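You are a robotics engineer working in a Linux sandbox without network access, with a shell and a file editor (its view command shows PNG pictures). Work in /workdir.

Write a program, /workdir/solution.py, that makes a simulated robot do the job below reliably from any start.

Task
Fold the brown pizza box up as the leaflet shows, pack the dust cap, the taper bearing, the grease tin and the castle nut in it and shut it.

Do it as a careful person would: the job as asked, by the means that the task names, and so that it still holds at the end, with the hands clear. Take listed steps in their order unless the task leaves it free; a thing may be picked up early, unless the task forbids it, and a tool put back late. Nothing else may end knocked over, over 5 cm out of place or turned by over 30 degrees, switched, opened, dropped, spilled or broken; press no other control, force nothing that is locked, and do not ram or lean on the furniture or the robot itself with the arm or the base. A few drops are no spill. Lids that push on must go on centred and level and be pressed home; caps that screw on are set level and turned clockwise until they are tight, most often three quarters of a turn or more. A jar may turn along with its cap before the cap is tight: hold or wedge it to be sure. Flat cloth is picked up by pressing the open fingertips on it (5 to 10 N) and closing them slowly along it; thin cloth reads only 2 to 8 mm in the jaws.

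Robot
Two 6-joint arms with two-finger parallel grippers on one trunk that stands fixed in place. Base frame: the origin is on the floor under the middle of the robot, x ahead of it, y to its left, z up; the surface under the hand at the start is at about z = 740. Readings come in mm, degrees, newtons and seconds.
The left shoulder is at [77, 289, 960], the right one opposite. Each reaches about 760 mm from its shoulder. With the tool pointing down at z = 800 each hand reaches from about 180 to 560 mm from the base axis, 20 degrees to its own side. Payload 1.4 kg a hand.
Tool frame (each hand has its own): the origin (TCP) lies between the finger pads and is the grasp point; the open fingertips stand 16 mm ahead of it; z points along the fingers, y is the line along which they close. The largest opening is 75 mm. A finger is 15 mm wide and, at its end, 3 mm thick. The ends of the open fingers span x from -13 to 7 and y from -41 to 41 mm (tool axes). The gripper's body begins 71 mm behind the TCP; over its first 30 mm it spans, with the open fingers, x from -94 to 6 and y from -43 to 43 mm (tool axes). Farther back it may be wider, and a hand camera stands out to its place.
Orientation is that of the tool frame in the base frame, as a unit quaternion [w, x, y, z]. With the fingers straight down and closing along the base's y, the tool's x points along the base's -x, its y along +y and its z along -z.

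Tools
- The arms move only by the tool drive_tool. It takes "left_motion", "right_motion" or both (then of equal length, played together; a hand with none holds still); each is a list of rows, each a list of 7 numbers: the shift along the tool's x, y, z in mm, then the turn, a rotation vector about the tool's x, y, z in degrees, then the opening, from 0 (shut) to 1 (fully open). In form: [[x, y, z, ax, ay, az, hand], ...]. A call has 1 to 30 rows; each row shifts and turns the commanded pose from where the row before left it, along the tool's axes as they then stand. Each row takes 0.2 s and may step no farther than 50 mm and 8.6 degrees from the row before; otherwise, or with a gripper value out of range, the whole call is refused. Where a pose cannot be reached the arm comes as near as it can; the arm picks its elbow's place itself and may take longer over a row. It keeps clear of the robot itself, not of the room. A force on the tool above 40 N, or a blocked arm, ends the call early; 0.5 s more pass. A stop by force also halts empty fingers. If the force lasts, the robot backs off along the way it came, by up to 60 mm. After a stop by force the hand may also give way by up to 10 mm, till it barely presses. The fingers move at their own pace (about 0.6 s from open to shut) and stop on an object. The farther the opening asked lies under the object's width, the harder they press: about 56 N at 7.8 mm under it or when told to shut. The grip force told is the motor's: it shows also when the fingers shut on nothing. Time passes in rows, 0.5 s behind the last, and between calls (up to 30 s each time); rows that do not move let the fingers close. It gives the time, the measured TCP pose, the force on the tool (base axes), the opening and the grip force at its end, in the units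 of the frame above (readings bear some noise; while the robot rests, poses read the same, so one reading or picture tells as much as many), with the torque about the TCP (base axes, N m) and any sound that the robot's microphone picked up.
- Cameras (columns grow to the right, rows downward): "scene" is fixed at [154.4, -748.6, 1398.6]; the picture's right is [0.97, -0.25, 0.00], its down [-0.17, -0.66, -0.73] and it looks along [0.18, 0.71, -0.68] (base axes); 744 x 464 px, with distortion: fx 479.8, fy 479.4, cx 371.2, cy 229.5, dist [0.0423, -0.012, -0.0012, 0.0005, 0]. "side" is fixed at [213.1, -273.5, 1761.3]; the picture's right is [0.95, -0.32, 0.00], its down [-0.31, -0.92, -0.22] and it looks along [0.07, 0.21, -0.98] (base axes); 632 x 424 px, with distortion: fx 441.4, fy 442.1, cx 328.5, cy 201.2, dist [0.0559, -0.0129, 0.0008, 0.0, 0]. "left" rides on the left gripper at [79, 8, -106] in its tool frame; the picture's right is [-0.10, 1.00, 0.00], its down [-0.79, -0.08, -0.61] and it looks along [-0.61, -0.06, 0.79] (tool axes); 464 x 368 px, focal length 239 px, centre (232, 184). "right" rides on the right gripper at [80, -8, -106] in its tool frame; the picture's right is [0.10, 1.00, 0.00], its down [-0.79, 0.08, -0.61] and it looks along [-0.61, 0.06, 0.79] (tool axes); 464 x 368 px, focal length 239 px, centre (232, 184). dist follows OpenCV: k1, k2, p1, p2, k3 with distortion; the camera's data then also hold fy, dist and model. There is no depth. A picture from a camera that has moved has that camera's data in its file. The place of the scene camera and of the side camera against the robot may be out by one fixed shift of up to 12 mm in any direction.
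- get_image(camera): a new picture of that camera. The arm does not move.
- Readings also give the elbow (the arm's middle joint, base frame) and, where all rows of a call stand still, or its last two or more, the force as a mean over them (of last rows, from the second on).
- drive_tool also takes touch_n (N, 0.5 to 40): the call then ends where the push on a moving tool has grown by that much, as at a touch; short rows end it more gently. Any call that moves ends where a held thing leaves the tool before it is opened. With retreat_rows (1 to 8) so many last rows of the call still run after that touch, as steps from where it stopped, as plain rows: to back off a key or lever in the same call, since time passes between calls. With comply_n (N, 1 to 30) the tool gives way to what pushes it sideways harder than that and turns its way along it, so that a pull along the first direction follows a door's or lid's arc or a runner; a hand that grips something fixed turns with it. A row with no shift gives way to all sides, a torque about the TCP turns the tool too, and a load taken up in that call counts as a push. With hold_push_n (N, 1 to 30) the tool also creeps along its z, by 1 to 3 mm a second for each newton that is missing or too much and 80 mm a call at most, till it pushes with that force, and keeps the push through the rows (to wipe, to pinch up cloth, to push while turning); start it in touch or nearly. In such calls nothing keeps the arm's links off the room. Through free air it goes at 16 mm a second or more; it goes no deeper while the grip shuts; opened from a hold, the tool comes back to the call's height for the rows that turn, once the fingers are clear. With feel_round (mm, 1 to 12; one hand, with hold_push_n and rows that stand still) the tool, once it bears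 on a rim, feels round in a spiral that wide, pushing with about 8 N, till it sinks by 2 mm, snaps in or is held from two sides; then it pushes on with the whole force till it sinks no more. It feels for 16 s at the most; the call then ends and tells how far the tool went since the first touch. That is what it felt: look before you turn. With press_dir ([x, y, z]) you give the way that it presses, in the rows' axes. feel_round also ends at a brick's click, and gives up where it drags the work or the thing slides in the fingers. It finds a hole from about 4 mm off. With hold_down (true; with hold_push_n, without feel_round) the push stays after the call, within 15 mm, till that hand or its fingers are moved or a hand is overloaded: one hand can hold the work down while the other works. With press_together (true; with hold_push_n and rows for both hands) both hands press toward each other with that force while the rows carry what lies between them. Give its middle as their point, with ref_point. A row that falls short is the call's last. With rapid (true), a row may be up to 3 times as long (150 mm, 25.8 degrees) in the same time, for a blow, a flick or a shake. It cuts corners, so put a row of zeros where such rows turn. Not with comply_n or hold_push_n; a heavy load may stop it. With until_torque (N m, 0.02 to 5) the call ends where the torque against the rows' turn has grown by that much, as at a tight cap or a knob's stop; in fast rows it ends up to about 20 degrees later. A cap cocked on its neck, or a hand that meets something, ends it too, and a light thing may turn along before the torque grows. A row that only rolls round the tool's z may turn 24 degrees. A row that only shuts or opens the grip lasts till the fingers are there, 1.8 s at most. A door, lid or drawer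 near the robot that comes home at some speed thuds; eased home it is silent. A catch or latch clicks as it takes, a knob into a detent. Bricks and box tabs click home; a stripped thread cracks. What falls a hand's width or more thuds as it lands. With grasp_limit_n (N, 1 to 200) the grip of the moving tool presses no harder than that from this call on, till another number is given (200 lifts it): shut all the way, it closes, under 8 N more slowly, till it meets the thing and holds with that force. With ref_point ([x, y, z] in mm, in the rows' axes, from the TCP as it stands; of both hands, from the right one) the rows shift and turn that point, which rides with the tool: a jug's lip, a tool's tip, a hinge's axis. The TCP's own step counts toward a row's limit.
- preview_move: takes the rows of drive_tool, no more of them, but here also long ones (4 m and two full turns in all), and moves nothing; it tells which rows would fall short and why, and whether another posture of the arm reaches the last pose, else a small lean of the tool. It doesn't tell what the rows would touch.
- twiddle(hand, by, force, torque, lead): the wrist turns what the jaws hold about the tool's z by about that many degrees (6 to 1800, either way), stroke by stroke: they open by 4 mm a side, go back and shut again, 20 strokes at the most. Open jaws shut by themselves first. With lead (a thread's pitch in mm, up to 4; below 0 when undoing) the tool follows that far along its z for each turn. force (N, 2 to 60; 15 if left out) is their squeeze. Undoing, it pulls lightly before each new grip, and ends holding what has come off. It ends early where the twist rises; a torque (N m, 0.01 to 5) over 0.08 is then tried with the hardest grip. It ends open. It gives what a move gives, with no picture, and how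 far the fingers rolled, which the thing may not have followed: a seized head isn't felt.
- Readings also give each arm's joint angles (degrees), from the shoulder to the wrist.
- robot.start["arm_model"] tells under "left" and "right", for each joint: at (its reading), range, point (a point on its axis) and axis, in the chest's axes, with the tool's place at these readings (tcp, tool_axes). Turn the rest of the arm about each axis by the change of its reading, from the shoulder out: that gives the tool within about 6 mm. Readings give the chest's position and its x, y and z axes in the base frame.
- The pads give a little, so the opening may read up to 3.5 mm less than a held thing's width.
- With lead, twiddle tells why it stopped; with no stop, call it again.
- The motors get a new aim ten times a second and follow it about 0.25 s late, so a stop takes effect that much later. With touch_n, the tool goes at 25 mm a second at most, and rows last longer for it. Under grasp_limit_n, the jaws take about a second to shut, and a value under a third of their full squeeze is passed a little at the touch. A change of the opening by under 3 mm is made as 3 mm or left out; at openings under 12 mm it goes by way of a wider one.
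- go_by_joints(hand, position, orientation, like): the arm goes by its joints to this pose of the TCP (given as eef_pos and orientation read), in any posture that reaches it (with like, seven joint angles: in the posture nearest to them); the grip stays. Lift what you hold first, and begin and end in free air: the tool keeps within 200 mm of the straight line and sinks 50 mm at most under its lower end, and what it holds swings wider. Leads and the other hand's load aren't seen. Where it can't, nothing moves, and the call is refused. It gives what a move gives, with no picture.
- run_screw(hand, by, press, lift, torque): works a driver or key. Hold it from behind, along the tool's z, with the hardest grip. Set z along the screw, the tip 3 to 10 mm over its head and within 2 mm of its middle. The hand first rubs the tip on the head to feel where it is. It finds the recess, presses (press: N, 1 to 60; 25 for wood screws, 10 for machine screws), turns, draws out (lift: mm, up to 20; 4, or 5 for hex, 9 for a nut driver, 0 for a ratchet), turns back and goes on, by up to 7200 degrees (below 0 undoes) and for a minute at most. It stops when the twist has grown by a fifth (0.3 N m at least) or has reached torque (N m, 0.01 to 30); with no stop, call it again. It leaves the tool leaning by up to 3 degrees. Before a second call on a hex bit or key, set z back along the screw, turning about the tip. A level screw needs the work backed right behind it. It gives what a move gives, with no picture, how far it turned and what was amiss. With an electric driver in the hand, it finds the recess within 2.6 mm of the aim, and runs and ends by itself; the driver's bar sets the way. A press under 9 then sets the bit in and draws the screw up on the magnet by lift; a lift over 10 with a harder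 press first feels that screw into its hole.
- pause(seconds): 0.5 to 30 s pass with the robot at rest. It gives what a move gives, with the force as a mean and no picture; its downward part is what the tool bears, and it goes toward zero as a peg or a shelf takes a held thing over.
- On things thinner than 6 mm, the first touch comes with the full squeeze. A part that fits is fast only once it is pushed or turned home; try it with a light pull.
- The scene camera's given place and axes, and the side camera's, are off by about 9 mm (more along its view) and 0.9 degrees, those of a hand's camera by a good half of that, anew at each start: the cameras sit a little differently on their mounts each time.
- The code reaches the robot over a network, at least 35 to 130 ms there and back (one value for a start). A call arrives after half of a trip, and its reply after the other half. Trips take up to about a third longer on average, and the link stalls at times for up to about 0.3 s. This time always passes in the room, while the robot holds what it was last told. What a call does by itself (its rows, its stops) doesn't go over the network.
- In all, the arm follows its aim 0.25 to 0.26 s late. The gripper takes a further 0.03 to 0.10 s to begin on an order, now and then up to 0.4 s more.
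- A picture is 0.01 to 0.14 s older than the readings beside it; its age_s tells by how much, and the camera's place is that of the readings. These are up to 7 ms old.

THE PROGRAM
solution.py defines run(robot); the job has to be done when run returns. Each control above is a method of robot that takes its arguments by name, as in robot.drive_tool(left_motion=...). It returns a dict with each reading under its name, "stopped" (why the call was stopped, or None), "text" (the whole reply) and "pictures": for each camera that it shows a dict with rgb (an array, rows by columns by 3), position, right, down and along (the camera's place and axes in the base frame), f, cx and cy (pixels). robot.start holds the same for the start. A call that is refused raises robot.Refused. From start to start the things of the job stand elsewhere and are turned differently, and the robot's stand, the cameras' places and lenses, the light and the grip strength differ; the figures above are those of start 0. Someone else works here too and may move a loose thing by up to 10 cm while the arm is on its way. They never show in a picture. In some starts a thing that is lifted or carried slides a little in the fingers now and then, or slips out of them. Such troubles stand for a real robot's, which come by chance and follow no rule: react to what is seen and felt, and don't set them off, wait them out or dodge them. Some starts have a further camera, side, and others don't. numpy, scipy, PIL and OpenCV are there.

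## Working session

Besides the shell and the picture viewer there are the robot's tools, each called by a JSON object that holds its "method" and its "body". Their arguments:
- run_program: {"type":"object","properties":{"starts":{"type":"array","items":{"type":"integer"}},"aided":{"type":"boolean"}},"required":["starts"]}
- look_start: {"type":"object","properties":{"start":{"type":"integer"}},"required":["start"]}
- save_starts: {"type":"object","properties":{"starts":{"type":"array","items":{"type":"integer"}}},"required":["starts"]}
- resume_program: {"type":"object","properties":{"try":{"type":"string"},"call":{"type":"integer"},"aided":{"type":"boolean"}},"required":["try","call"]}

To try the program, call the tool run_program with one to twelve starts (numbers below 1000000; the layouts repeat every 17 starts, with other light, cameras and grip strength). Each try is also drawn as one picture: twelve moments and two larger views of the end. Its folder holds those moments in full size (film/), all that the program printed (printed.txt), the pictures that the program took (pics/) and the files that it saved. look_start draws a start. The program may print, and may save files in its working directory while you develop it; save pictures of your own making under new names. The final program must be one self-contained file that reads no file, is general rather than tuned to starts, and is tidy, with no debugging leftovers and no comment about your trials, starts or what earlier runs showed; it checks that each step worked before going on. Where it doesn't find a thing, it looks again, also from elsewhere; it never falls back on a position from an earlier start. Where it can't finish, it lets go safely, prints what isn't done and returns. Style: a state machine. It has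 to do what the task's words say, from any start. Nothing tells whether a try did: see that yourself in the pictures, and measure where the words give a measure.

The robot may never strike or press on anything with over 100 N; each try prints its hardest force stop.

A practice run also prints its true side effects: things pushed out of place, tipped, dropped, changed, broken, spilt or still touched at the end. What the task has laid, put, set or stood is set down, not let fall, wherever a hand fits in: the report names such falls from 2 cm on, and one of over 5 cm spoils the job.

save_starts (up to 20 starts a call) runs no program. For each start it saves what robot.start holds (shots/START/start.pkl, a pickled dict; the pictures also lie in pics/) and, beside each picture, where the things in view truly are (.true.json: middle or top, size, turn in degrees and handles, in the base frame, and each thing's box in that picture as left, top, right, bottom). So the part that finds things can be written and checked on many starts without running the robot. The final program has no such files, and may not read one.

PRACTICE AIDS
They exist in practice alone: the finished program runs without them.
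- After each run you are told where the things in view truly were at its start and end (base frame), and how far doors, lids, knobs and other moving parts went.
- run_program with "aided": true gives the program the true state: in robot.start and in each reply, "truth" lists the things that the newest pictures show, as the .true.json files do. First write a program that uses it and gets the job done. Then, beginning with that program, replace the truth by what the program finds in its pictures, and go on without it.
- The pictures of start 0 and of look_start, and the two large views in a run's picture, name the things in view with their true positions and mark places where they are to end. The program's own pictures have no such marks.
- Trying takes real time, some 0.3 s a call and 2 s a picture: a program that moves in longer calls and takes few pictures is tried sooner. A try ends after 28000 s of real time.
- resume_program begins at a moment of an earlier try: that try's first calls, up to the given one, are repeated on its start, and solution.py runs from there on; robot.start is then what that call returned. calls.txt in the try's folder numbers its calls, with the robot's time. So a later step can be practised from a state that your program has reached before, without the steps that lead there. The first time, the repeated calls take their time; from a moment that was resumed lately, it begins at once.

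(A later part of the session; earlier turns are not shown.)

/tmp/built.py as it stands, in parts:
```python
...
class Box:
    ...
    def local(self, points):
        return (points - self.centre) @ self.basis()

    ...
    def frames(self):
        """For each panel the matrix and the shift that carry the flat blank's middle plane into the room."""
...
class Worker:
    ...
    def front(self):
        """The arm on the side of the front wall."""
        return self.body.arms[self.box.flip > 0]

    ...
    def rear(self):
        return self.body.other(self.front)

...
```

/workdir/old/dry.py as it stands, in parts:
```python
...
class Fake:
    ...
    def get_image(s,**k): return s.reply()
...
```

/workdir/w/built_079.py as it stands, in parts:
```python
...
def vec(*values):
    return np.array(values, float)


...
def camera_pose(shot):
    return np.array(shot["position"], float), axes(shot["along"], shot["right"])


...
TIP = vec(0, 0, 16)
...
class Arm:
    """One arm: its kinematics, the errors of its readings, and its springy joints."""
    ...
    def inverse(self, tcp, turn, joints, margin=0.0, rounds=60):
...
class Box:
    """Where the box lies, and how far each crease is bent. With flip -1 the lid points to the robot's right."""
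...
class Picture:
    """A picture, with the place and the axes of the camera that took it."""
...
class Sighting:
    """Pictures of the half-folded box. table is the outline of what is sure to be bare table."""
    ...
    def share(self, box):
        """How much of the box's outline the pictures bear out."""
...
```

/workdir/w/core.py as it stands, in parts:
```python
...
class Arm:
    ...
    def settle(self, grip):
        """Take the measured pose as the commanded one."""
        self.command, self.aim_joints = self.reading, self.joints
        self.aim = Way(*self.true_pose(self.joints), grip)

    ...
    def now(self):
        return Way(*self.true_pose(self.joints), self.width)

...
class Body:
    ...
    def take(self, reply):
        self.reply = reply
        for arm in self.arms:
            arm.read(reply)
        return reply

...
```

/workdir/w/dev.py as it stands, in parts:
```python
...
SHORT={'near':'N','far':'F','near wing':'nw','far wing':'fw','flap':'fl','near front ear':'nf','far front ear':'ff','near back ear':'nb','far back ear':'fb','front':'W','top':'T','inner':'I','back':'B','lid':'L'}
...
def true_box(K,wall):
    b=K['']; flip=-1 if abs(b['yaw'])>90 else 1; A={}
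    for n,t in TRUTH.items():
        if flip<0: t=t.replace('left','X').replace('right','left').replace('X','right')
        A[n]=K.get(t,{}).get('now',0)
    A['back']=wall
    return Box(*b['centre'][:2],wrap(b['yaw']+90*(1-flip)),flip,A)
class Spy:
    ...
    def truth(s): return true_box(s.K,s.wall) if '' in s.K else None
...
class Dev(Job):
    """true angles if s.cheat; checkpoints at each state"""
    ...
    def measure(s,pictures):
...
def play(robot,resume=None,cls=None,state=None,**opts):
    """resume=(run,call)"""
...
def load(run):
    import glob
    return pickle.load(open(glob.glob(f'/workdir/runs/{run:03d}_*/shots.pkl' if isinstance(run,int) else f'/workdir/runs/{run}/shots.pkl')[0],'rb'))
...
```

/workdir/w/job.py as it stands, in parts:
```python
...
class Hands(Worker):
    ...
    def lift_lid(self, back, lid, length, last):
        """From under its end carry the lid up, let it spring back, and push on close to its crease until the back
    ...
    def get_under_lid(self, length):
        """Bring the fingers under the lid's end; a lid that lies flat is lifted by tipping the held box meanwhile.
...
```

View /workdir/runs/079_start36/film.png

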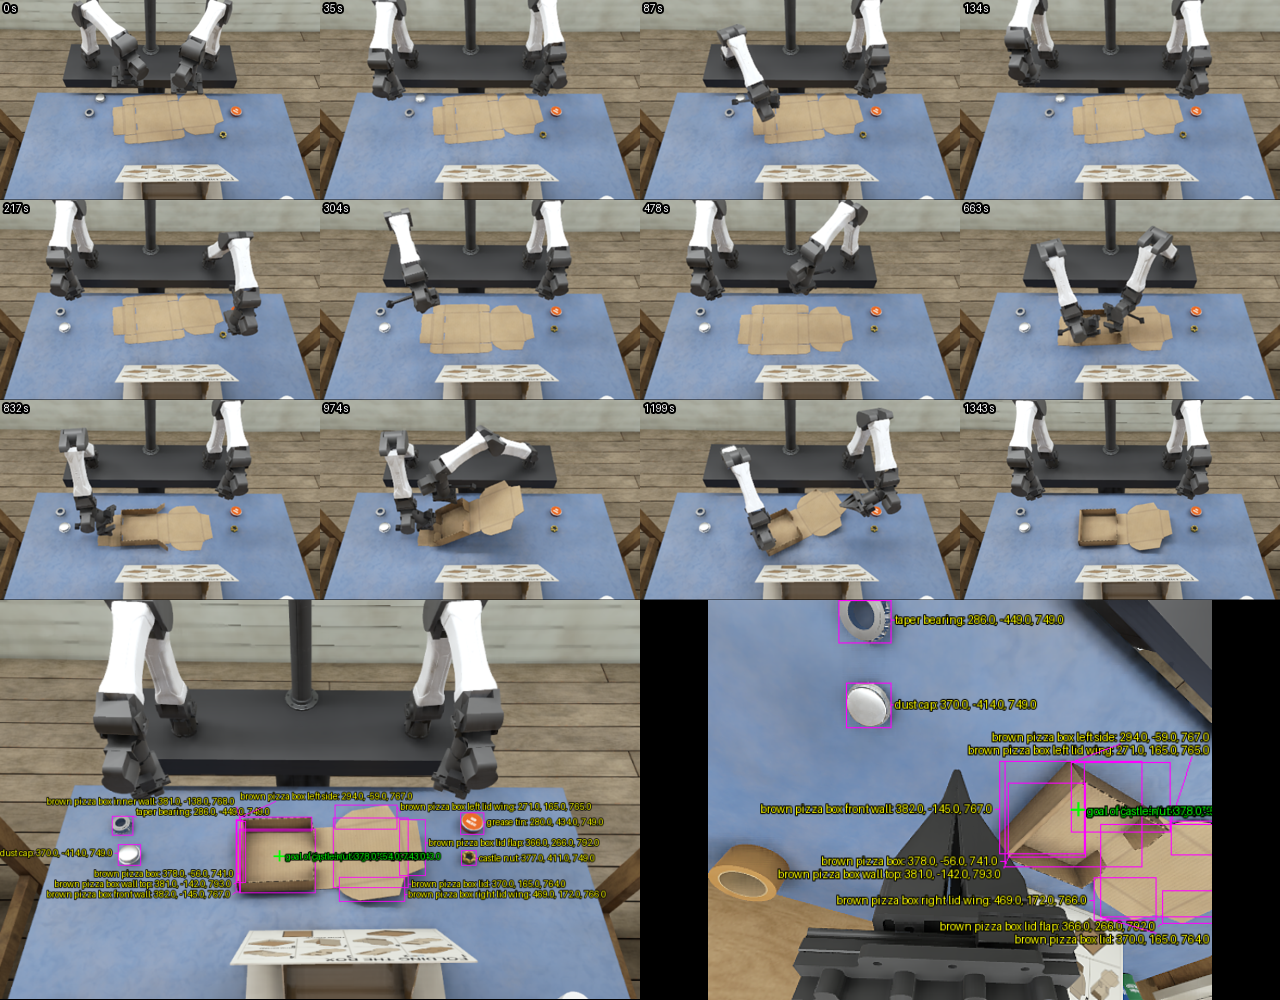

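```bash
cd /workdir; ls runs/079_start36/pics | grep png | tail -32 | tr '\n' ' '; python3 - <<'E'
import cv2,glob,numpy as np
fs=sorted(glob.glob('runs/079_start36/pics/*.png'))[-24:-8]
ims=[cv2.resize(cv2.imread(f),(348,276)) for f in fs]
for im,f in zip(ims,fs): cv2.putText(im,f.split('/')[-1],(4,14),0,0.5,(0,255,255),1)
cv2.imwrite('w/o.png',np.vstack([np.hstack(ims[i:i+4]) for i in range(0,16,4)]))
E
cat runs/079_start36/pics/599_left.json
```

```text
421_left.png 423_left.png 426_right.png 428_right.png 459_left.png 461_left.png 464_right.png 466_right.png 482_left.png 484_left.png 487_right.png 489_right.png 516_right.png 519_right.png 522_left.png 524_left.png 540_right.png 542_left.png 544_left.png 546_left.png 558_right.png 560_left.png 562_left.png 564_left.png 575_right.png 577_left.png 580_left.png 582_left.png 593_right.png 595_left.png 597_left.png 599_left.png {"position": [222.0, 232.6, 1103.5], "right": [0.9685, 0.1784, 0.1736], "down": [0.0541, -0.8315, 0.5529], "along": [0.2431, -0.5261, -0.8149], "f": 238.9, "cx": 232.0, "cy": 184.0, "age_s": 0.034}
```

View /workdir/w/o.png

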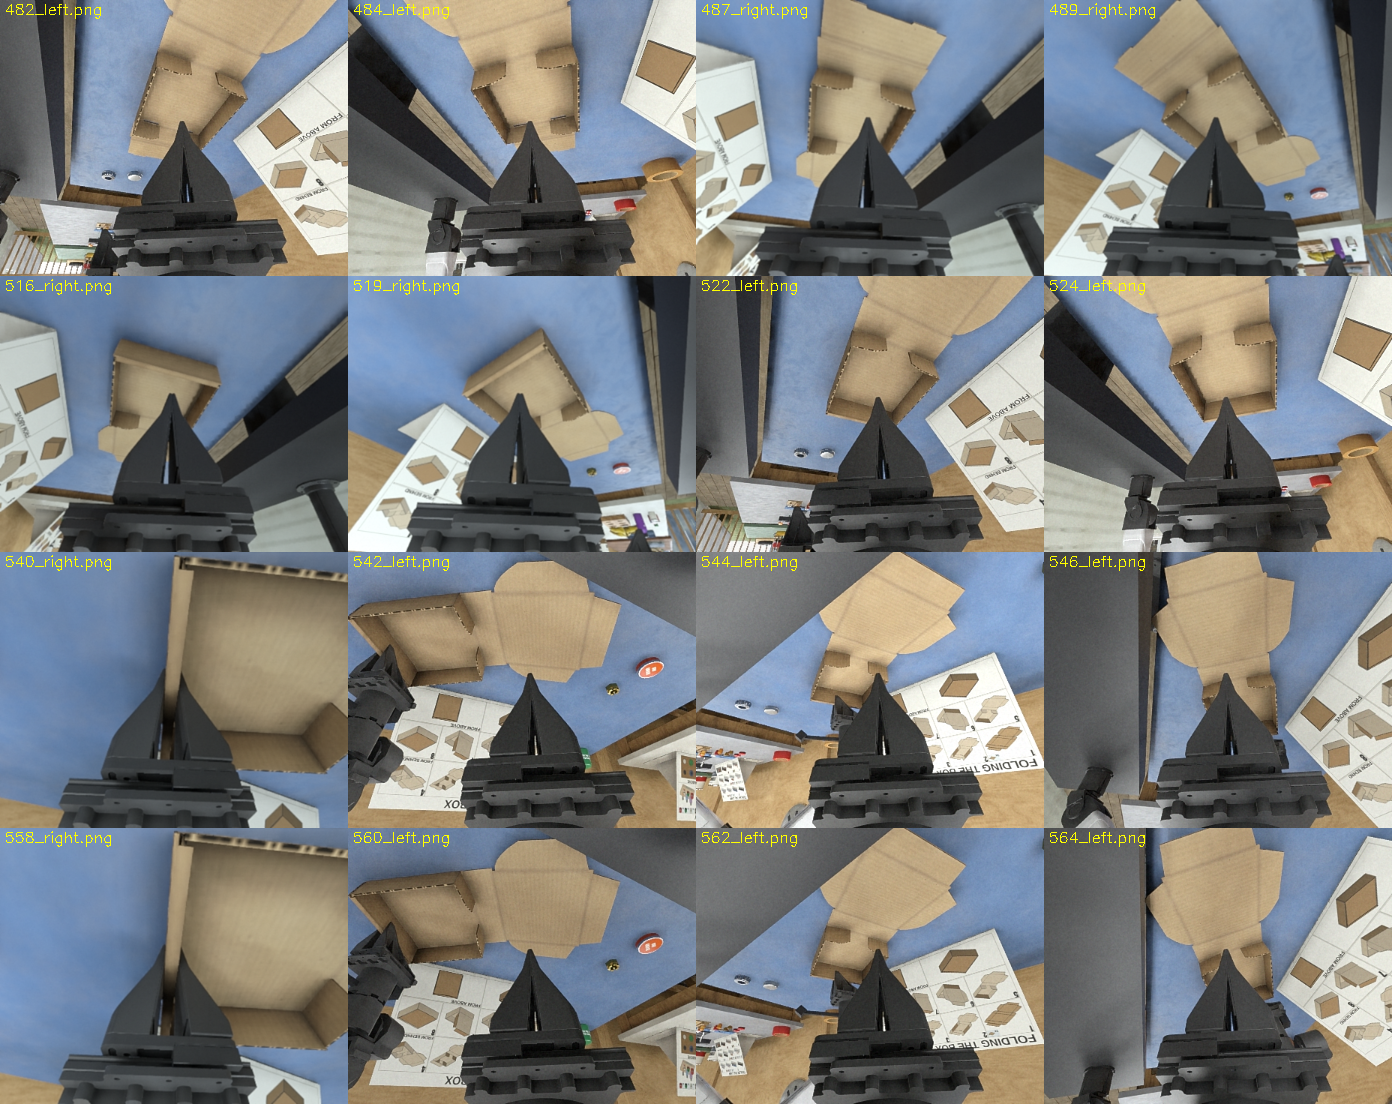

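View /workdir/runs/079_start34/film.png

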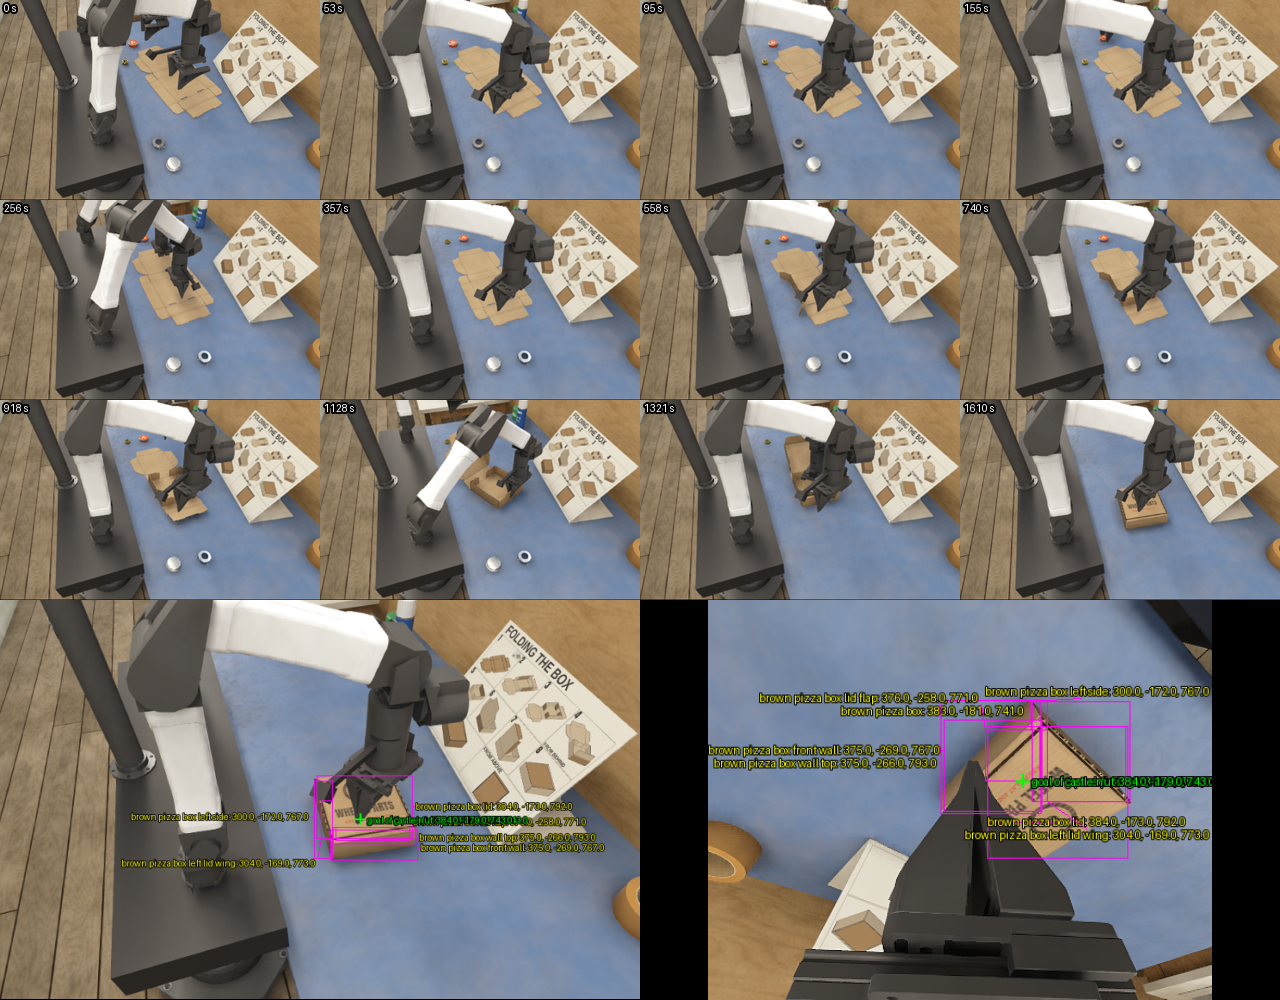

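```bash
cd /workdir; python3 - <<'E'
import cv2,glob,numpy as np
fs=sorted(glob.glob('runs/079_start34/pics/*.png'))[-16:]
ims=[cv2.resize(cv2.imread(f),(348,276)) for f in fs]
for im,f in zip(ims,fs): cv2.putText(im,f.split('/')[-1],(4,14),0,0.5,(0,255,255),1)
cv2.imwrite('w/o.png',np.vstack([np.hstack(ims[i:i+4]) for i in range(0,16,4)]))
E
tail -n 62 runs/079_start34/calls.txt | awk '{printf "%s:%s:%s ",$1,$2,substr($4,1,1)}'
```

```text
614:1430.4:d 615:1433.0:d 616:1436.7:d 617:1436.7:g 618:1439.6:d 619:1439.7:g 620:1444.7:d 621:1448.4:d 622:1448.5:g 623:1451.7:d 624:1451.8:g 625:1453.8:d 626:1471.7:d 627:1471.8:g 628:1475.4:d 629:1475.5:g 630:1478.6:d 631:1478.7:g 632:1483.5:d 633:1486.6:d 634:1486.7:g 635:1489.3:d 636:1506.4:d 637:1507.6:d 638:1512.8:d 639:1514.0:d 640:1520.7:d 641:1526.7:d 642:1530.4:d 643:1533.4:d 644:1535.2:d 645:1538.0:d 646:1540.2:d 647:1542.2:d 648:1546.8:p 649:1548.3:d 650:1549.7:d 651:1551.5:d 652:1555.1:d 653:1555.2:g 654:1558.0:d 655:1558.1:g 656:1563.6:d 657:1566.8:d 658:1566.9:g 659:1570.2:d 660:1570.2:g 661:1571.9:d 662:1580.7:d 663:1582.7:d 664:1587.3:p 665:1588.9:d 666:1591.0:d 667:1591.1:g 668:1594.3:d 669:1594.4:g 670:1596.0:d 671:1601.5:d 672:1601.6:g 673:1604.4:d 674:1604.5:g 675:1610.2:d 
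```

View /workdir/w/o.png

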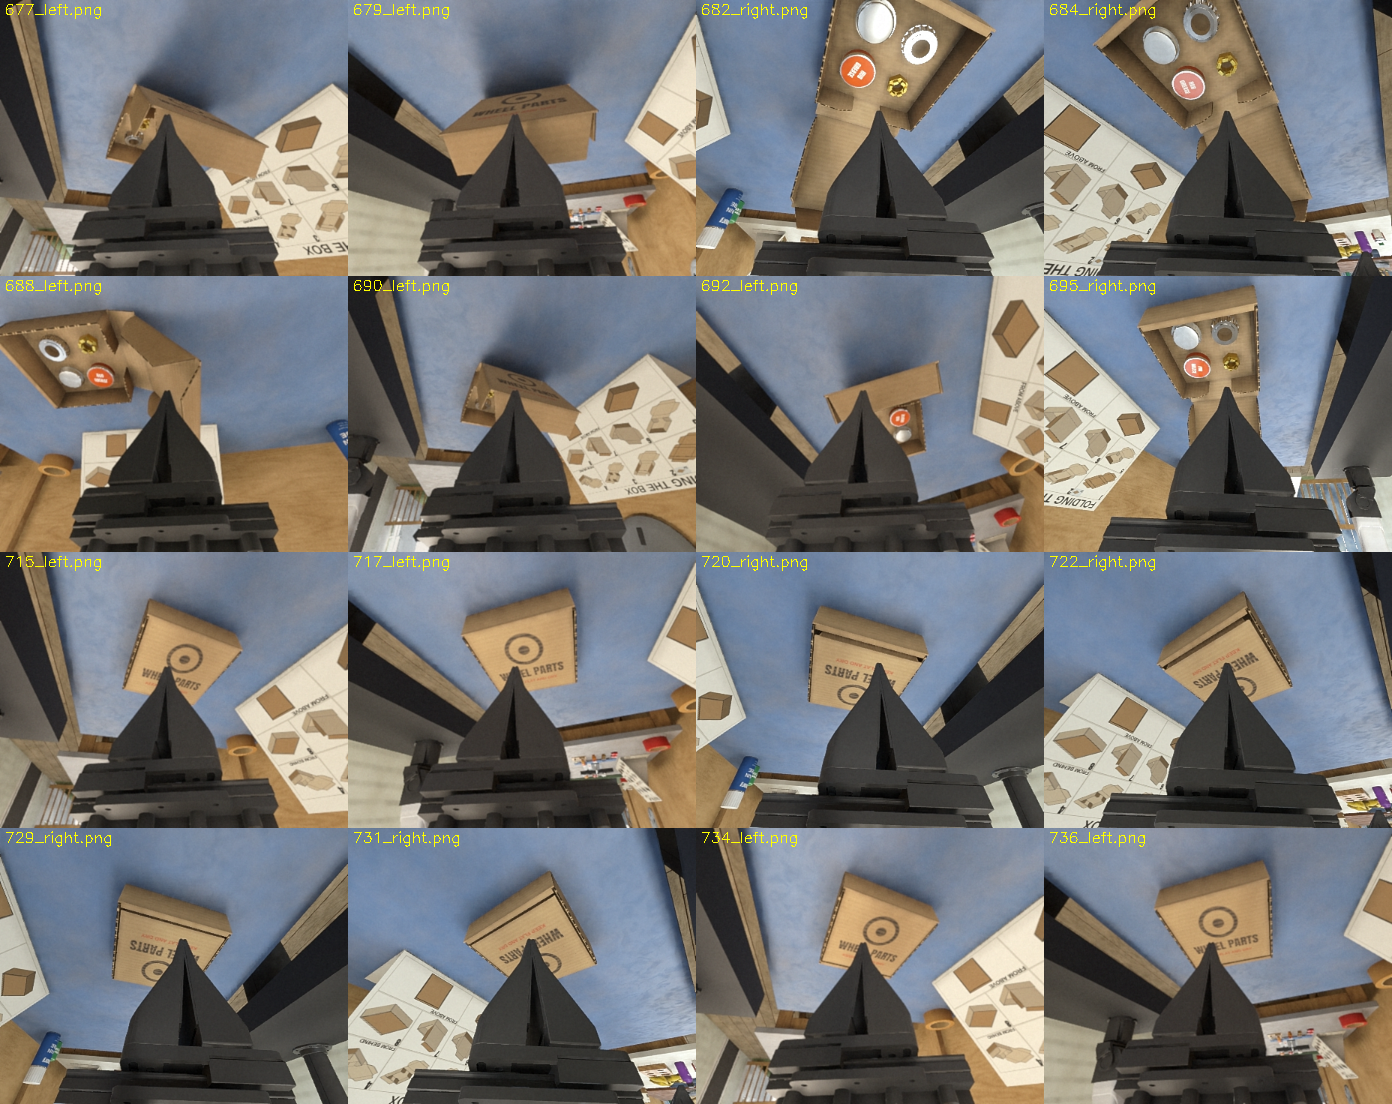

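```bash
cd /workdir; cat > solution.py <<'E'
import sys; sys.path.insert(0,'/workdir/w')
from dev import *
def run(robot): play(robot,verbose=('back_wall','shutting','pose'))
E
```

```text
(no output)
```

{"method": "run_program", "body": {"starts": [36,34], "aided": true}}

```text
start 36: the program ran to its end; ended at 1546 s after 642 calls; force stops 0; side effects: none; picture: runs/080_start36/film.png
truly, at the start (base frame, mm): brown pizza box middle [309.0, 12.0, 741.0], turned 7.0 degrees; dust cap middle [198.0, -262.0, 749.0], turned -176.0 degrees; brown pizza box inside top [309.0, 13.0, 743.0], turned 7.0 degrees; taper bearing middle [291.0, -305.0, 749.0], turned -65.0 degrees; grease tin middle [280.0, 434.0, 749.0], turned 55.0 degrees; castle nut middle [410.0, 352.0, 749.0], turned 17.0 degrees; brown pizza box back wall middle [296.0, 126.0, 741.0], turned to -0.0 degrees (shut 90.0, open 0.0); brown pizza box left front ear middle [214.0, -115.0, 741.0], turned to -0.0 degrees (shut 90.0, open 0.0); brown pizza box front wall middle [322.0, -102.0, 741.0], turned to -0.0 degrees (shut 90.0, open 0.0); brown pizza box wall top middle [326.0, -131.0, 741.0], turned to -0.0 degrees (shut 90.0, open 0.0); brown pizza box lid middle [283.0, 234.0, 741.0], turned to 0.0 degrees (shut 90.0, open 0.0); brown pizza box inner wall middle [329.0, -159.0, 741.0], turned to -0.0 degrees (shut 90.0, open 0.0); brown pizza box right back ear middle [404.0, 138.0, 741.0], turned to 0.0 degrees (shut 90.0, open 0.0); brown pizza box left side middle [200.0, -1.0, 741.0], turned to 0.0 degrees (shut 90.0, open 0.0); brown pizza box left back ear middle [187.0, 112.0, 741.0], turned to 0.0 degrees (shut 90.0, open 0.0); brown pizza box right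 lid wing middle [381.0, 249.0, 741.0], turned to 0.0 degrees (shut 90.0, open 0.0)
truly, at the end (base frame, mm): brown pizza box middle [389.0, -53.0, 741.0], turned 0.0 degrees; dust cap middle [422.0, -85.0, 752.0], turned -41.0 degrees; brown pizza box inside top [389.0, -51.0, 743.0], turned 0.0 degrees; taper bearing middle [360.0, -84.0, 752.0], turned -88.0 degrees; grease tin middle [421.0, -11.0, 753.0], turned -139.0 degrees; brown pizza box wall top middle [389.0, -139.0, 793.0], turned to 89.3 degrees (shut 90.0, open 0.0); brown pizza box left front ear middle [334.0, -139.0, 767.0], turned to 89.6 degrees (shut 90.0, open 0.0); brown pizza box front wall middle [389.0, -142.0, 767.0], turned to 89.4 degrees (shut 90.0, open 0.0); brown pizza box inner wall middle [389.0, -135.0, 767.0], turned to 89.9 degrees (shut 90.0, open 0.0); brown pizza box lid flap middle [389.0, -131.0, 769.0], turned to 86.6 degrees (shut 90.0, open 0.0); brown pizza box right front ear middle [443.0, -139.0, 767.0], turned to 89.6 degrees (shut 90.0, open 0.0); brown pizza box left side middle [305.0, -53.0, 767.0], turned to 89.4 degrees (shut 90.0, open 0.0); brown pizza box left lid wing middle [310.0, -49.0, 771.0], turned to 90.8 degrees (shut 90.0, open 0.0); brown pizza box lid middle [389.0, -46.0, 791.0], turned to 93.2 degrees (shut 90.0, open 0.0); brown pizza box left back ear middle [334.0, 33.0, 767.0], turned to 89.4 degrees (shut 90.0, open 0.0); brown pizza box back wall middle [390.0, 37.0, 767.0], turned to 87.6 degrees (shut 90.0, open 0.0)
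truly, parts that move: brown pizza box back wall turns from 90 (shut) to 0 (open) degrees: -0 at the start, -2.2 to 90.5 on the way, 87.6 at the end; brown pizza box left front ear turns from 90 (shut) to 0 (open) degrees: -0 at the start, -74.8 to 152.1 on the way, 89.6 at the end; brown pizza box front wall turns from 90 (shut) to 0 (open) degrees: -0 at the start, -0.1 to 90.6 on the way, 89.4 at the end; brown pizza box wall top turns from 90 (shut) to 0 (open) degrees: -0 at the start, -0 to 98.1 on the way, 89.3 at the end; brown pizza box lid turns from 90 (shut) to 0 (open) degrees: 0 at the start, -1 to 93.2 on the way, 93.2 at the end; brown pizza box inner wall turns from 90 (shut) to 0 (open) degrees: -0 at the start, -0 to 110.5 on the way, 89.9 at the end; brown pizza box right back ear turns from 90 (shut) to 0 (open) degrees: 0 at the start, -74.4 to 152.7 on the way, 89.5 at the end; brown pizza box left side turns from 90 (shut) to 0 (open) degrees: 0 at the start, 0 to 159.8 on the way, 89.4 at the end

#0 finding t0 cal20 edge 170 foot 564 cap-4,3 bea-1,3 tin-2,2 nut-0,1 
#75 clearing t137 cap2,2 bea-1,2 nut-0,3 
#118 placing t213 [128 307 5 6] [152 361 -49 2] [173 373 -58 0] cal40 
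#216 sides t422 [233 372 -59 0 N10] [270 376 -58 2 N94 nf-41 nb-41] [291 378 -57 2 F17] [329 378 -57 2 F94 ff-40 fb-40] 
#329 ears t670 [366 379 -56 2 N90 nf88 F90 ff87+3] [401 379 -55 2 N90 nb88 F90 fb88] 
#401 front_wall t922 [423 377 -51 3 W13] >heard: click, click 
#446 back_wall t1052 [456 374 -47 3] lid(0 w0 F1) [477 398 -60 28 B40 L16] 
#477 wings t1132 [492 397 -61 28 B36 L16 fw92] [507 397 -60 29 e3,1,-0.4 B33 L16 nw92] 
#507 flap t1228 [516 389 -60 -1 e3,-1,-0.1] [530 389 -61 -1 e3,-1,-0.2 B9 L14 fl64] 
#531 packing t1291 cap0,1 bea-1,2 tin0,3 nut-0,1 [601 388 -59 -1] 
#601 shutting t1433 lid[-2.  5. -5.](0 w0 F2) backed(0 w38 F0) tuck(0 w27 F4) in(0 w27 F4) down(0 w30 F0) [628 389 -59 -1 e3,1,-0.2 B88 L93-5 fl87+12] pressed(51 w50 F1) [642 389 -60 -1 e3,1,-0.3 B88 L93-5 fl87+12 nb89-4] 
!The box is folded, packed and shut. 
end #642 t1546 cpu126

start 34: the program ran to its end; ended at 1493 s after 631 calls; force stops 0; side effects: none; picture: runs/080_start34/film.png
truly, at the start (base frame, mm): brown pizza box middle [449.0, -31.0, 741.0], turned 13.0 degrees; dust cap middle [270.0, -410.0, 749.0], turned 45.0 degrees; brown pizza box inside top [449.0, -29.0, 743.0], turned 13.0 degrees; taper bearing middle [244.0, -315.0, 749.0], turned 17.0 degrees; grease tin middle [298.0, 372.0, 749.0], turned -105.0 degrees; castle nut middle [219.0, 212.0, 749.0], turned -19.0 degrees; brown pizza box left lid wing middle [300.0, 167.0, 741.0], turned to 0.0 degrees (shut 90.0, open 0.0); brown pizza box left front ear middle [369.0, -168.0, 741.0], turned to -0.0 degrees (shut 90.0, open 0.0); brown pizza box left back ear middle [316.0, 55.0, 741.0], turned to 0.0 degrees (shut 90.0, open 0.0); brown pizza box lid middle [397.0, 187.0, 741.0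], turned to 0.0 degrees (shut 90.0, open 0.0); brown pizza box back wall middle [423.0, 81.0, 741.0], turned to -0.0 degrees (shut 90.0, open 0.0); brown pizza box wall top middle [482.0, -171.0, 741.0], turned to -0.0 degrees (shut 90.0, open 0.0); brown pizza box inner wall middle [489.0, -199.0, 741.0], turned to 0.0 degrees (shut 90.0, open 0.0); brown pizza box front wall middle [476.0, -143.0, 741.0], turned to -0.0 degrees (shut 90.0, open 0.0); brown pizza box left side middle [343.0, -56.0, 741.0], turned to 0.0 degrees (shut 90.0, open 0.0); brown pizza box lid flap middle [373.0, 289.0, 741.0], turned to 0.0 degrees (shut 90.0, open 0.0)
truly, at the end (base frame, mm): brown pizza box middle [401.0, -59.0, 741.0], turned -2.0 degrees; dust cap middle [434.0, -90.0, 752.0], turned -121.0 degrees; brown pizza box inside top [401.0, -57.0, 743.0], turned -2.0 degrees; taper bearing middle [370.0, -89.0, 752.0], turned 54.0 degrees; grease tin middle [432.0, -22.0, 753.0], turned 76.0 degrees; castle nut middle [367.0, -17.0, 752.0], turned -47.0 degrees; brown pizza box wall top middle [398.0, -145.0, 793.0], turned to 90.4 degrees (shut 90.0, open 0.0); brown pizza box left front ear middle [343.0, -143.0, 767.0], turned to 89.6 degrees (shut 90.0, open 0.0); brown pizza box front wall middle [398.0, -148.0, 767.0], turned to 89.4 degrees (shut 90.0, open 0.0); brown pizza box lid flap middle [398.0, -137.0, 773.0], turned to 87.7 degrees (shut 90.0, open 0.0); brown pizza box inner wall middle [398.0, -141.0, 767.0], turned to 88.8 degrees (shut 90.0, open 0.0); brown pizza box right front ear middle [452.0, -147.0, 767.0], turned to 89.6 degrees (shut 90.0, open 0.0); brown pizza box left lid wing middle [321.0, -53.0, 774.0], turned to 89.7 degrees (shut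 90.0, open 0.0); brown pizza box left side middle [317.0, -56.0, 767.0], turned to 90.1 degrees (shut 90.0, open 0.0); brown pizza box lid middle [401.0, -52.0, 793.0], turned to 91.9 degrees (shut 90.0, open 0.0); brown pizza box left back ear middle [348.0, 29.0, 767.0], turned to 89.5 degrees (shut 90.0, open 0.0)
truly, parts that move: brown pizza box left lid wing turns from 90 (shut) to 0 (open) degrees: 0 at the start, 0 to 155.9 on the way, 89.7 at the end; brown pizza box left front ear turns from 90 (shut) to 0 (open) degrees: -0 at the start, -72 to 152.4 on the way, 89.6 at the end; brown pizza box left back ear turns from 90 (shut) to 0 (open) degrees: 0 at the start, -71.9 to 152.2 on the way, 89.5 at the end; brown pizza box lid turns from 90 (shut) to 0 (open) degrees: 0 at the start, -0.9 to 91.9 on the way, 91.9 at the end; brown pizza box back wall turns from 90 (shut) to 0 (open) degrees: -0 at the start, -2.2 to 90.5 on the way, 87.5 at the end; brown pizza box wall top turns from 90 (shut) to 0 (open) degrees: -0 at the start, -0 to 98.3 on the way, 90.4 at the end; brown pizza box inner wall turns from 90 (shut) to 0 (open) degrees: 0 at the start, 0 to 104.1 on the way, 88.8 at the end; brown pizza box front wall turns from 90 (shut) to 0 (open) degrees: -0 at the start, -0 to 90.6 on the way, 89.4 at the end

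#0 finding t0 cal20 edge 158 foot 618 cap-1,5 bea-4,5 tin3,3 nut-1,3 
#75 clearing t132 bea-3,3 
!clearing: stopped in row 12 (right hand): the held thing left the tool tin5,4 nut1,3 
#116 placing t204 [126 438 -33 13] [148 390 -55 4] [172 381 -57 2] cal40 
#215 sides t411 [233 381 -57 2 N9] [270 382 -58 3 N93 nf-39 nb-39] [291 380 -55 4 F16] [328 380 -55 4 F94 ff-41 fb-41] 
#328 ears t655 [357 380 -54 4 N91 nf88+2 F90 ff88+2] [392 379 -54 4 N90 nb88 F90 fb88] 
#392 front_wall t878 [414 379 -55 3 W14 T1-7 I-0+6] >heard: click, click 
#436 back_wall t1009 [446 377 -54 3] lid(0 w0 F4) [467 401 -58 28 B34 L27] 
#467 wings t1087 [482 399 -60 28 B31 L27 fw92] [497 398 -58 29 B31 L27 nw91] 
#497 flap t1181 [506 391 -59 -2] [520 392 -59 -2 B4 L22 fl62] 
#521 packing t1244 cap0,0 bea2,0 tin-0,3 nut-2,1 [590 392 -59 -2] 
#590 shutting t1382 lid[-2.  3. -3.](0 w0 F2) backed(0 w39 F2) tuck(0 w27 F2) in(0 w27 F3) down(0 w30 F10) [617 391 -60 -2 B88 L91 fl88+12] pressed(53 w50 F2) [631 391 -61 -2 B88 L92 fl88+12 nb90-4] 
!The box is folded, packed and shut. 
end #631 t1493 cpu123
```

```bash
cd /workdir; cp w/built_079.py solution.py
cat > w/replay.py <<'E'
"""rebuild Pictures from a try's pics folder with the calibration of a dev run of the same start"""
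import json,sys; sys.path.insert(0,'/workdir/w')
from dev import *
def pic(D,errors,path,width=0,near=None):
    shot=json.load(open(path+'.json')); shot['rgb']=cv2.imread(path+'.png')[...,::-1].copy()
    name=path.split('_')[-1]; a=Arm(D['start'],name); a.errors=errors[name]
    eye,facing=camera_pose(shot); turn=facing@a.mount[1].T; tcp=eye-turn@(a.mount[0]+TIP)
    a.joints,miss=a.inverse(tcp,turn,a.joints*vec(1,1,1,1,1,0),-10,200); a.width=width
    assert miss<0.5,miss
    return Picture(shot,a),a
E
export OMP_NUM_THREADS=1 OPENBLAS_NUM_THREADS=1
python3 - <<'E'
import sys; sys.path.insert(0,'/workdir/w')
from replay import *
D=load('080_start36'); errors=D['shots'][-1]['errors']; L=[l for l in D['looks'] if l['state']=='back_wall']
R='/workdir/runs/079_start36/pics/'
def show(b): print(b.centre[:2].round(),round(b.yaw,1),{SHORT[n]:round(b.angles[n],1) for n in('back','lid','flap','near wing','far wing')})
l=L[0]; print(l['prior'][:4],l['doubts'],l['locked'])
P=[pic(D,errors,R+n)[0] for n in('516_right','519_right','522_left','524_left')]
S=Sighting(P,l['table']); b=S.measure(Box(*l['prior']),l['doubts'],l['locked']); show(b); print(S.share(b))
l=L[1]; print(l['prior'][:4],l['doubts'])
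prior=Box(*l['prior']); doubts=dict(l['doubts'])
for names in(('540_right','542_left','544_left','546_left'),('558_right','560_left','562_left','564_left'),('575_right','577_left','580_left','582_left'),('593_right','595_left','597_left','599_left')):
    P=[pic(D,errors,R+n,9 if 'right' in n else 0)[0] for n in names]
    S=Sighting(P,l['table']); b=S.measure(prior,doubts,l['locked']); show(b); print(S.share(b))
    doubts={n:b.angles[n] for n in doubts}
E
```

```text
(np.float64(376.7324868728408), np.float64(-50.54803678787101), np.float64(2.756873316384889), 1) {} ('near', 'far', 'near front ear', 'far front ear', 'front', 'top', 'inner')
[372. -55.] 2.5 {'B': np.float64(1.3), 'L': np.float64(-1.4), 'fl': np.float64(0.1), 'nw': np.float64(-0.4), 'fw': np.float64(1.9)}
0.9846153846153847
(np.float64(397.0), np.float64(-59.0), np.float64(28.0), 1) {'back': np.float64(1.165463461824598), 'lid': np.float64(-1.3443693881921426), 'flap': np.float64(0.2614441843086491)}
[399. -63.] 28.0 {'B': np.float64(2.0), 'L': np.float64(13.6), 'fl': np.float64(0.7), 'nw': np.float64(-0.2), 'fw': np.float64(1.4)}
0.936267071320182
[400. -62.] 27.7 {'B': np.float64(1.5), 'L': np.float64(13.1), 'fl': np.float64(1.7), 'nw': np.float64(-0.1), 'fw': np.float64(1.6)}
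0.9286775631500743
[400. -63.] 27.6 {'B': np.float64(1.4), 'L': np.float64(13.0), 'fl': np.float64(1.7), 'nw': np.float64(-0.1), 'fw': np.float64(1.8)}
0.9312865497076024
[400. -62.] 27.7 {'B': np.float64(1.5), 'L': np.float64(13.6), 'fl': np.float64(1.2), 'nw': np.float64(-0.3), 'fw': np.float64(1.6)}
0.9296187683284457
```

```bash
cd /workdir; cat > w/x81.py <<'E'
from dev import *
class X(Dev):
    fine=False
    def go(s,arm,*ways,**o):
        if not s.fine: return Dev.go(s,arm,*ways,**o)
        for w in ways:
            Dev.go(s,arm,w,**o); s.peek()
    def peek(s):
        r=s.robot.get_image(camera='scene'); s.frames.append(r['pictures']['scene']['rgb']); T=s.robot.truth(); K=s.robot.K
        print(f"B{T.angles['back']:.0f} L{T.angles['lid']:.0f} f{T.angles['flap']:.0f} z{K['']['centre'][2]:.0f} t{s.box.local(s.rear.now.tip).round()} F{s.rear.load.round()} w{s.front.width:.1f}",end=' | ')
    def back_wall(s):
        s.frames=[]; s.body.take(s.robot.r.start)
        for a in s.body.arms: a.settle(0)
        s.box=Box(376,-59,0,1,{**s.box.angles,'back':2,'lid':13.6,'flap':0.7})
        s.peek(); back,lid=s.get_under_lid(212); s.peek(); s.fine=True
        s.lift_lid(back,lid,212,51)
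        pickle.dump(s.frames,open('frames.pkl','wb')); return 'done'
    def recover(s,*a): pass
E
cat > solution.py <<'E'
import sys; sys.path.insert(0,'/workdir/w')
from x81 import *
def run(robot): play(robot,resume=('080_start36',477),cls=X,state='back_wall')
E
python3 -c "
import sys; sys.path.insert(0,'/workdir/w')
from x81 import *
print(sorted(load('080_start36')['points'])[-14:])"
```

```text
[507, 516, 522, 530, 531, 546, 561, 576, 591, 601, 617, 628, 632, 642]
```

{"method": "resume_program", "body": {"try": "079_start36", "call": 491, "aided": true}}

```text
start 36: the program ran to its end; ended at 1205 s after 56 calls; force stops 0; side effects: kit box front is still touched; kit box inner is still touched; picture: runs/081_start36/film.png
truly, at the start (base frame, mm): brown pizza box middle [309.0, 12.0, 741.0], turned 7.0 degrees; dust cap middle [198.0, -262.0, 749.0], turned -176.0 degrees; brown pizza box inside top [309.0, 13.0, 743.0], turned 7.0 degrees; taper bearing middle [291.0, -305.0, 749.0], turned -65.0 degrees; grease tin middle [280.0, 434.0, 749.0], turned 55.0 degrees; castle nut middle [410.0, 352.0, 749.0], turned 17.0 degrees; brown pizza box back wall middle [296.0, 126.0, 741.0], turned to -0.0 degrees (shut 90.0, open 0.0); brown pizza box left front ear middle [214.0, -115.0, 741.0], turned to -0.0 degrees (shut 90.0, open 0.0); brown pizza box front wall middle [322.0, -102.0, 741.0], turned to -0.0 degrees (shut 90.0, open 0.0); brown pizza box wall top middle [326.0, -131.0, 741.0], turned to -0.0 degrees (shut 90.0, open 0.0); brown pizza box lid middle [283.0, 234.0, 741.0], turned to 0.0 degrees (shut 90.0, open 0.0); brown pizza box inner wall middle [329.0, -159.0, 741.0], turned to -0.0 degrees (shut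 90.0, open 0.0); brown pizza box right back ear middle [404.0, 138.0, 741.0], turned to 0.0 degrees (shut 90.0, open 0.0); brown pizza box left side middle [200.0, -1.0, 741.0], turned to 0.0 degrees (shut 90.0, open 0.0); brown pizza box left back ear middle [187.0, 112.0, 741.0], turned to 0.0 degrees (shut 90.0, open 0.0); brown pizza box right lid wing middle [381.0, 249.0, 741.0], turned to 0.0 degrees (shut 90.0, open 0.0)
truly, at the end (base frame, mm): brown pizza box middle [378.0, -56.0, 741.0], turned 2.0 degrees; dust cap middle [370.0, -414.0, 749.0], turned 176.0 degrees; brown pizza box inside top [378.0, -54.0, 743.0], turned 2.0 degrees; taper bearing middle [286.0, -449.0, 749.0], turned 168.0 degrees; grease tin middle [280.0, 434.0, 749.0], turned 55.0 degrees; castle nut middle [377.0, 411.0, 749.0], turned 28.0 degrees; brown pizza box inner wall middle [381.0, -138.0, 767.0], turned to 91.5 degrees (shut 90.0, open 0.0); brown pizza box front wall middle [381.0, -145.0, 767.0], turned to 89.7 degrees (shut 90.0, open 0.0); brown pizza box wall top middle [381.0, -142.0, 793.0], turned to 89.1 degrees (shut 90.0, open 0.0); brown pizza box left front ear middle [326.0, -144.0, 767.0], turned to 89.6 degrees (shut 90.0, open 0.0); brown pizza box right front ear middle [436.0, -140.0, 767.0], turned to 89.6 degrees (shut 90.0, open 0.0); brown pizza box left back ear middle [319.0, 32.0, 767.0], turned to 81.7 degrees (shut 90.0, open 0.0); brown pizza box right back ear middle [430.0, 33.0, 767.0], turned to 88.1 degrees (shut 90.0, open 0.0); brown pizza box left side middle [294.0, -59.0, 767.0], turned to 89.2 degrees (shut 90.0, open 0.0); brown pizza box right side middle [462.0, -53.0, 767.0], turned to 90.4 degrees (shut 90.0, open 0.0);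 brown pizza box back wall middle [374.0, 59.0, 742.0], turned to 1.0 degrees (shut 90.0, open 0.0)
truly, parts that move: brown pizza box back wall turns from 90 (shut) to 0 (open) degrees: -0 at the start, -2.2 to 14.4 on the way, 1 at the end; brown pizza box left front ear turns from 90 (shut) to 0 (open) degrees: -0 at the start, -74.9 to 152.4 on the way, 89.6 at the end; brown pizza box front wall turns from 90 (shut) to 0 (open) degrees: -0 at the start, -0 to 90.6 on the way, 89.7 at the end; brown pizza box wall top turns from 90 (shut) to 0 (open) degrees: -0 at the start, -0 to 98.2 on the way, 89.1 at the end; brown pizza box lid turns from 90 (shut) to 0 (open) degrees: 0 at the start, -0.9 to 54.1 on the way, 13.8 at the end; brown pizza box inner wall turns from 90 (shut) to 0 (open) degrees: -0 at the start, -0 to 101.5 on the way, 91.5 at the end; brown pizza box right back ear turns from 90 (shut) to 0 (open) degrees: 0 at the start, -75.4 to 152.1 on the way, 88.1 at the end; brown pizza box left side turns from 90 (shut) to 0 (open) degrees: 0 at the start, 0 to 159.8 on the way, 89.2 at the end

#477 back_wall t1132 B-0 L16 f1 z741 t[-87. 401. 204.] F[1. 1. 1.] w8.9 | B2 L14 f1 z741 t[ -1. 332.  27.] F[ 2.  3. -3.] w8.9 | B2 L14 f1 z741 t[ -1. 332.  27.] F[ 2.  2. -2.] w8.9 | B3 L18 f1 z741 t[  0. 322.  67.] F[ 3.  3. -2.] w8.9 | B8 L24 f1 z741 t[  0. 306. 106.] F[ 3.  1. -2.] w8.9 | B10 L32 f1 z742 t[  0. 283. 142.] F[ 3.  3. -2.] w8.9 | B13 L40 f1 z742 t[  0. 256. 174.] F[ 4.  3. -1.] w8.9 | B17 L46 f1 z742 t[ -0. 227. 200.] F[ 3.  2. -1.] w8.9 | B21 L54 f1 z742 t[ -0. 192. 219.] F[-3. -0. -1.] w8.9 | B1 L54 f1 z741 t[ -2. 155. 234.] F[ 0.  0. -2.] w8.9 | B1 L54 f1 z741 t[ -2. 116. 242.] F[-2.  1. -2.] w8.9 | B1 L54 f1 z741 t[ -2.  76. 244.] F[-2.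  1.  1.] w8.9 | B1 L54 f1 z741 t[  2. 118. 243.] F[ 4. -0.  1.] w8.9 | B1 L54 f1 z741 t[  1. 162. 234.] F[-2. -2. -1.] w8.9 | B1 L14 f1 z741 t[  1. 202. 217.] F[-3. -2. -1.] w8.9 | B1 L14 f1 z741 t[ -0. 250. 193.] F[-2. -2.  1.] w8.9 | B1 L14 f1 z741 t[ -0. 162.  67.] F[-0.  1.  2.] w8.9 | B1 L14 f1 z741 t[ -0. 152.  67.] F[1. 1. 0.] w8.9 | B1 L14 f1 z741 t[ -0. 143.  79.] F[ 0.  1. -3.] w8.9 | B1 L14 f1 z741 t[ -1. 130.  90.] F[-1. -0. -2.] w8.9 | B1 L14 f1 z741 t[ -1. 114. 100.] F[-3.  1. -2.] w8.9 | B1 L14 f1 z741 t[ -1.  97. 108.] F[-0.  0. -3.] w8.9 | B1 L14 f1 z741 t[ -0.  78. 112.] F[ 0.  1. -4.] w8.9 | B1 L14 f1 z741 t[  1.  68. 115.] F[-4.  2.  0.] w8.9 | B1 L14 f1 z741 t[  0.  58. 115.] F[-3.  2.  1.] w8.9 | B1 L14 f1 z741 t[ -0.  48. 113.] F[-3.  2.  1.] w8.9 | B1 L14 f1 z741 t[  1.  38. 111.] F[-3.  2.  0.] w8.9 | B1 L14 f1 z741 t[  1.  28. 107.] F[-4.  4.  1.] w8.9 | 
!The box is folded, packed and shut. 
end #533 t1205 cpu1
```

```bash
cd /workdir; cp w/built_079.py solution.py
export OMP_NUM_THREADS=1 OPENBLAS_NUM_THREADS=1
python3 - <<'E'
import sys,glob; sys.path.insert(0,'/workdir/w')
from replay import *
for p in sorted(glob.glob('/workdir/runs/0[78]*_start*/shots.pkl')):
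    try: D=pickle.load(open(p,'rb'))
    except Exception as e: continue
    out=[]
    for l in D['looks']:
        if l['state'] in('front_wall','back_wall') or (l['state']=='ears' and 'near back ear' in l['doubts']):
            r=l['result'][4]
            if '' in l['K']:
                T=true_box(l['K'],l['wall']).angles
                out.append(f"{l['state'][:1]}: {T['near back ear']:.0f}/{T['far back ear']:.0f}({r['near back ear']:.0f}/{r['far back ear']:.0f})"+(f" B{T['back']:.0f} L{T['lid']:.0f}" if T['back']>5 else ''))
            else: out.append(f"{l['state'][:1]}: ({r['near back ear']:.0f}/{r['far back ear']:.0f})"+(f" B{r['back']:.0f} L{r['lid']:.0f}" if r['back']>5 else ''))
    if out: print(p.split('/')[-2][:11],' '.join(out))
D=load('080_start36'); errors=D['shots'][-1]['errors']; l=[l for l in D['looks'] if l['state']=='back_wall'][0]
R='/workdir/runs/079_start36/pics/'
P=[pic(D,errors,R+n)[0] for n in('516_right','519_right','522_left','524_left')]
S=Sighting(P,l['table']); b=S.measure(Box(*l['prior']),{'near back ear':88,'far back ear':88},l['locked']); print(b.angles['near back ear'],b.angles['far back ear'])
E
python3 - <<'E'
import cv2,numpy as np
R='/workdir/runs/079_start36/pics/'
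ims=[cv2.resize(cv2.imread(R+n+'.png')[y:y+160,x:x+200],None,fx=3,fy=3,interpolation=cv2.INTER_CUBIC) for n,x,y in(('482_left',150,40),('484_left',140,40),('522_left',140,50),('524_left',140,50))]
cv2.imwrite('/workdir/w/o.png',np.vstack([np.hstack(ims[:2]),np.hstack(ims[2:])]))
E
```

```text
071_start7 b: 88/87(87/87) B39 L9
073_start17 e: 88/87(88/87) f: 88/87(88/87) f: 88/87(87/87) b: 88/87(87/87) b: 88/87(87/86) B34 L27
073_start20 e: 89/88(89/87) f: 89/88(89/87) f: 89/88(88/87) b: 89/88(89/87) b: 89/88(88/88) B34 L27
073_start28 e: 89/85(89/85) f: 89/85(88/85) b: 83/85(84/85) b: 89/86(86/86) B40 L17
074_start18 e: 88/86(88/87) f: 88/86(88/86) b: 88/86(88/86) b: 88/86(87/85) B34 L26
074_start19 e: 88/88(87/88) f: 88/88(88/88) b: 88/88(88/88) b: 88/88(86/87) B40 L17
074_start21 e: 88/85(87/85) f: 88/85(88/85) f: 88/85(87/85) f: 88/85(87/85) f: 88/85(87/85) f: 81/78(81/80) f: 81/78(81/78) f: 81/78(80/77) f: 81/78(81/77)
074_start23 e: 88/89(87/89) f: 88/88(87/89) b: 88/88(87/88) b: 88/88(87/88) B40 L17
076_start21 f: 88/85(88/85)
077_start22 e: 88/85(88/85) f: 88/85(88/85) b: 88/85(88/85) b: 88/85(87/85) B33 L26
077_start25 e: 88/87(88/87) f: 88/87(88/87) b: 88/87(88/87) b: 88/87(87/85) B38 L23
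077_start27 e: 88/88(88/89) f: 88/88(88/89) b: 88/88(87/88) b: 88/88(87/88) B34 L26
077_start29 e: 88/85(87/85) f: 88/85(87/85) b: 88/85(87/85) b: 88/86(87/85) B41 L18
078_start30 e: (87/86) f: (87/86) b: (87/86) b: (86/86) B35 L27
078_start31 e: (87/85) f: (88/85) b: (87/85) b: (86/86) B40 L16
078_start32 e: (87/87) f: (87/87) f: (87/87) b: (87/86) b: (87/86) B34 L27
078_start33 e: (87/88) f: (87/88) b: (85/87) b: (87/87) B34 L27
080_start34 e: 88/88(88/88) f: 88/88(88/88) b: 88/88(88/88) b: 88/88(88/87) B34 L27
080_start36 e: 88/88(88/89) f: 88/88(88/89) b: 83/88(83/88) b: 88/88(86/88) B40 L16
80.08436126956589 87.86202827277212
```

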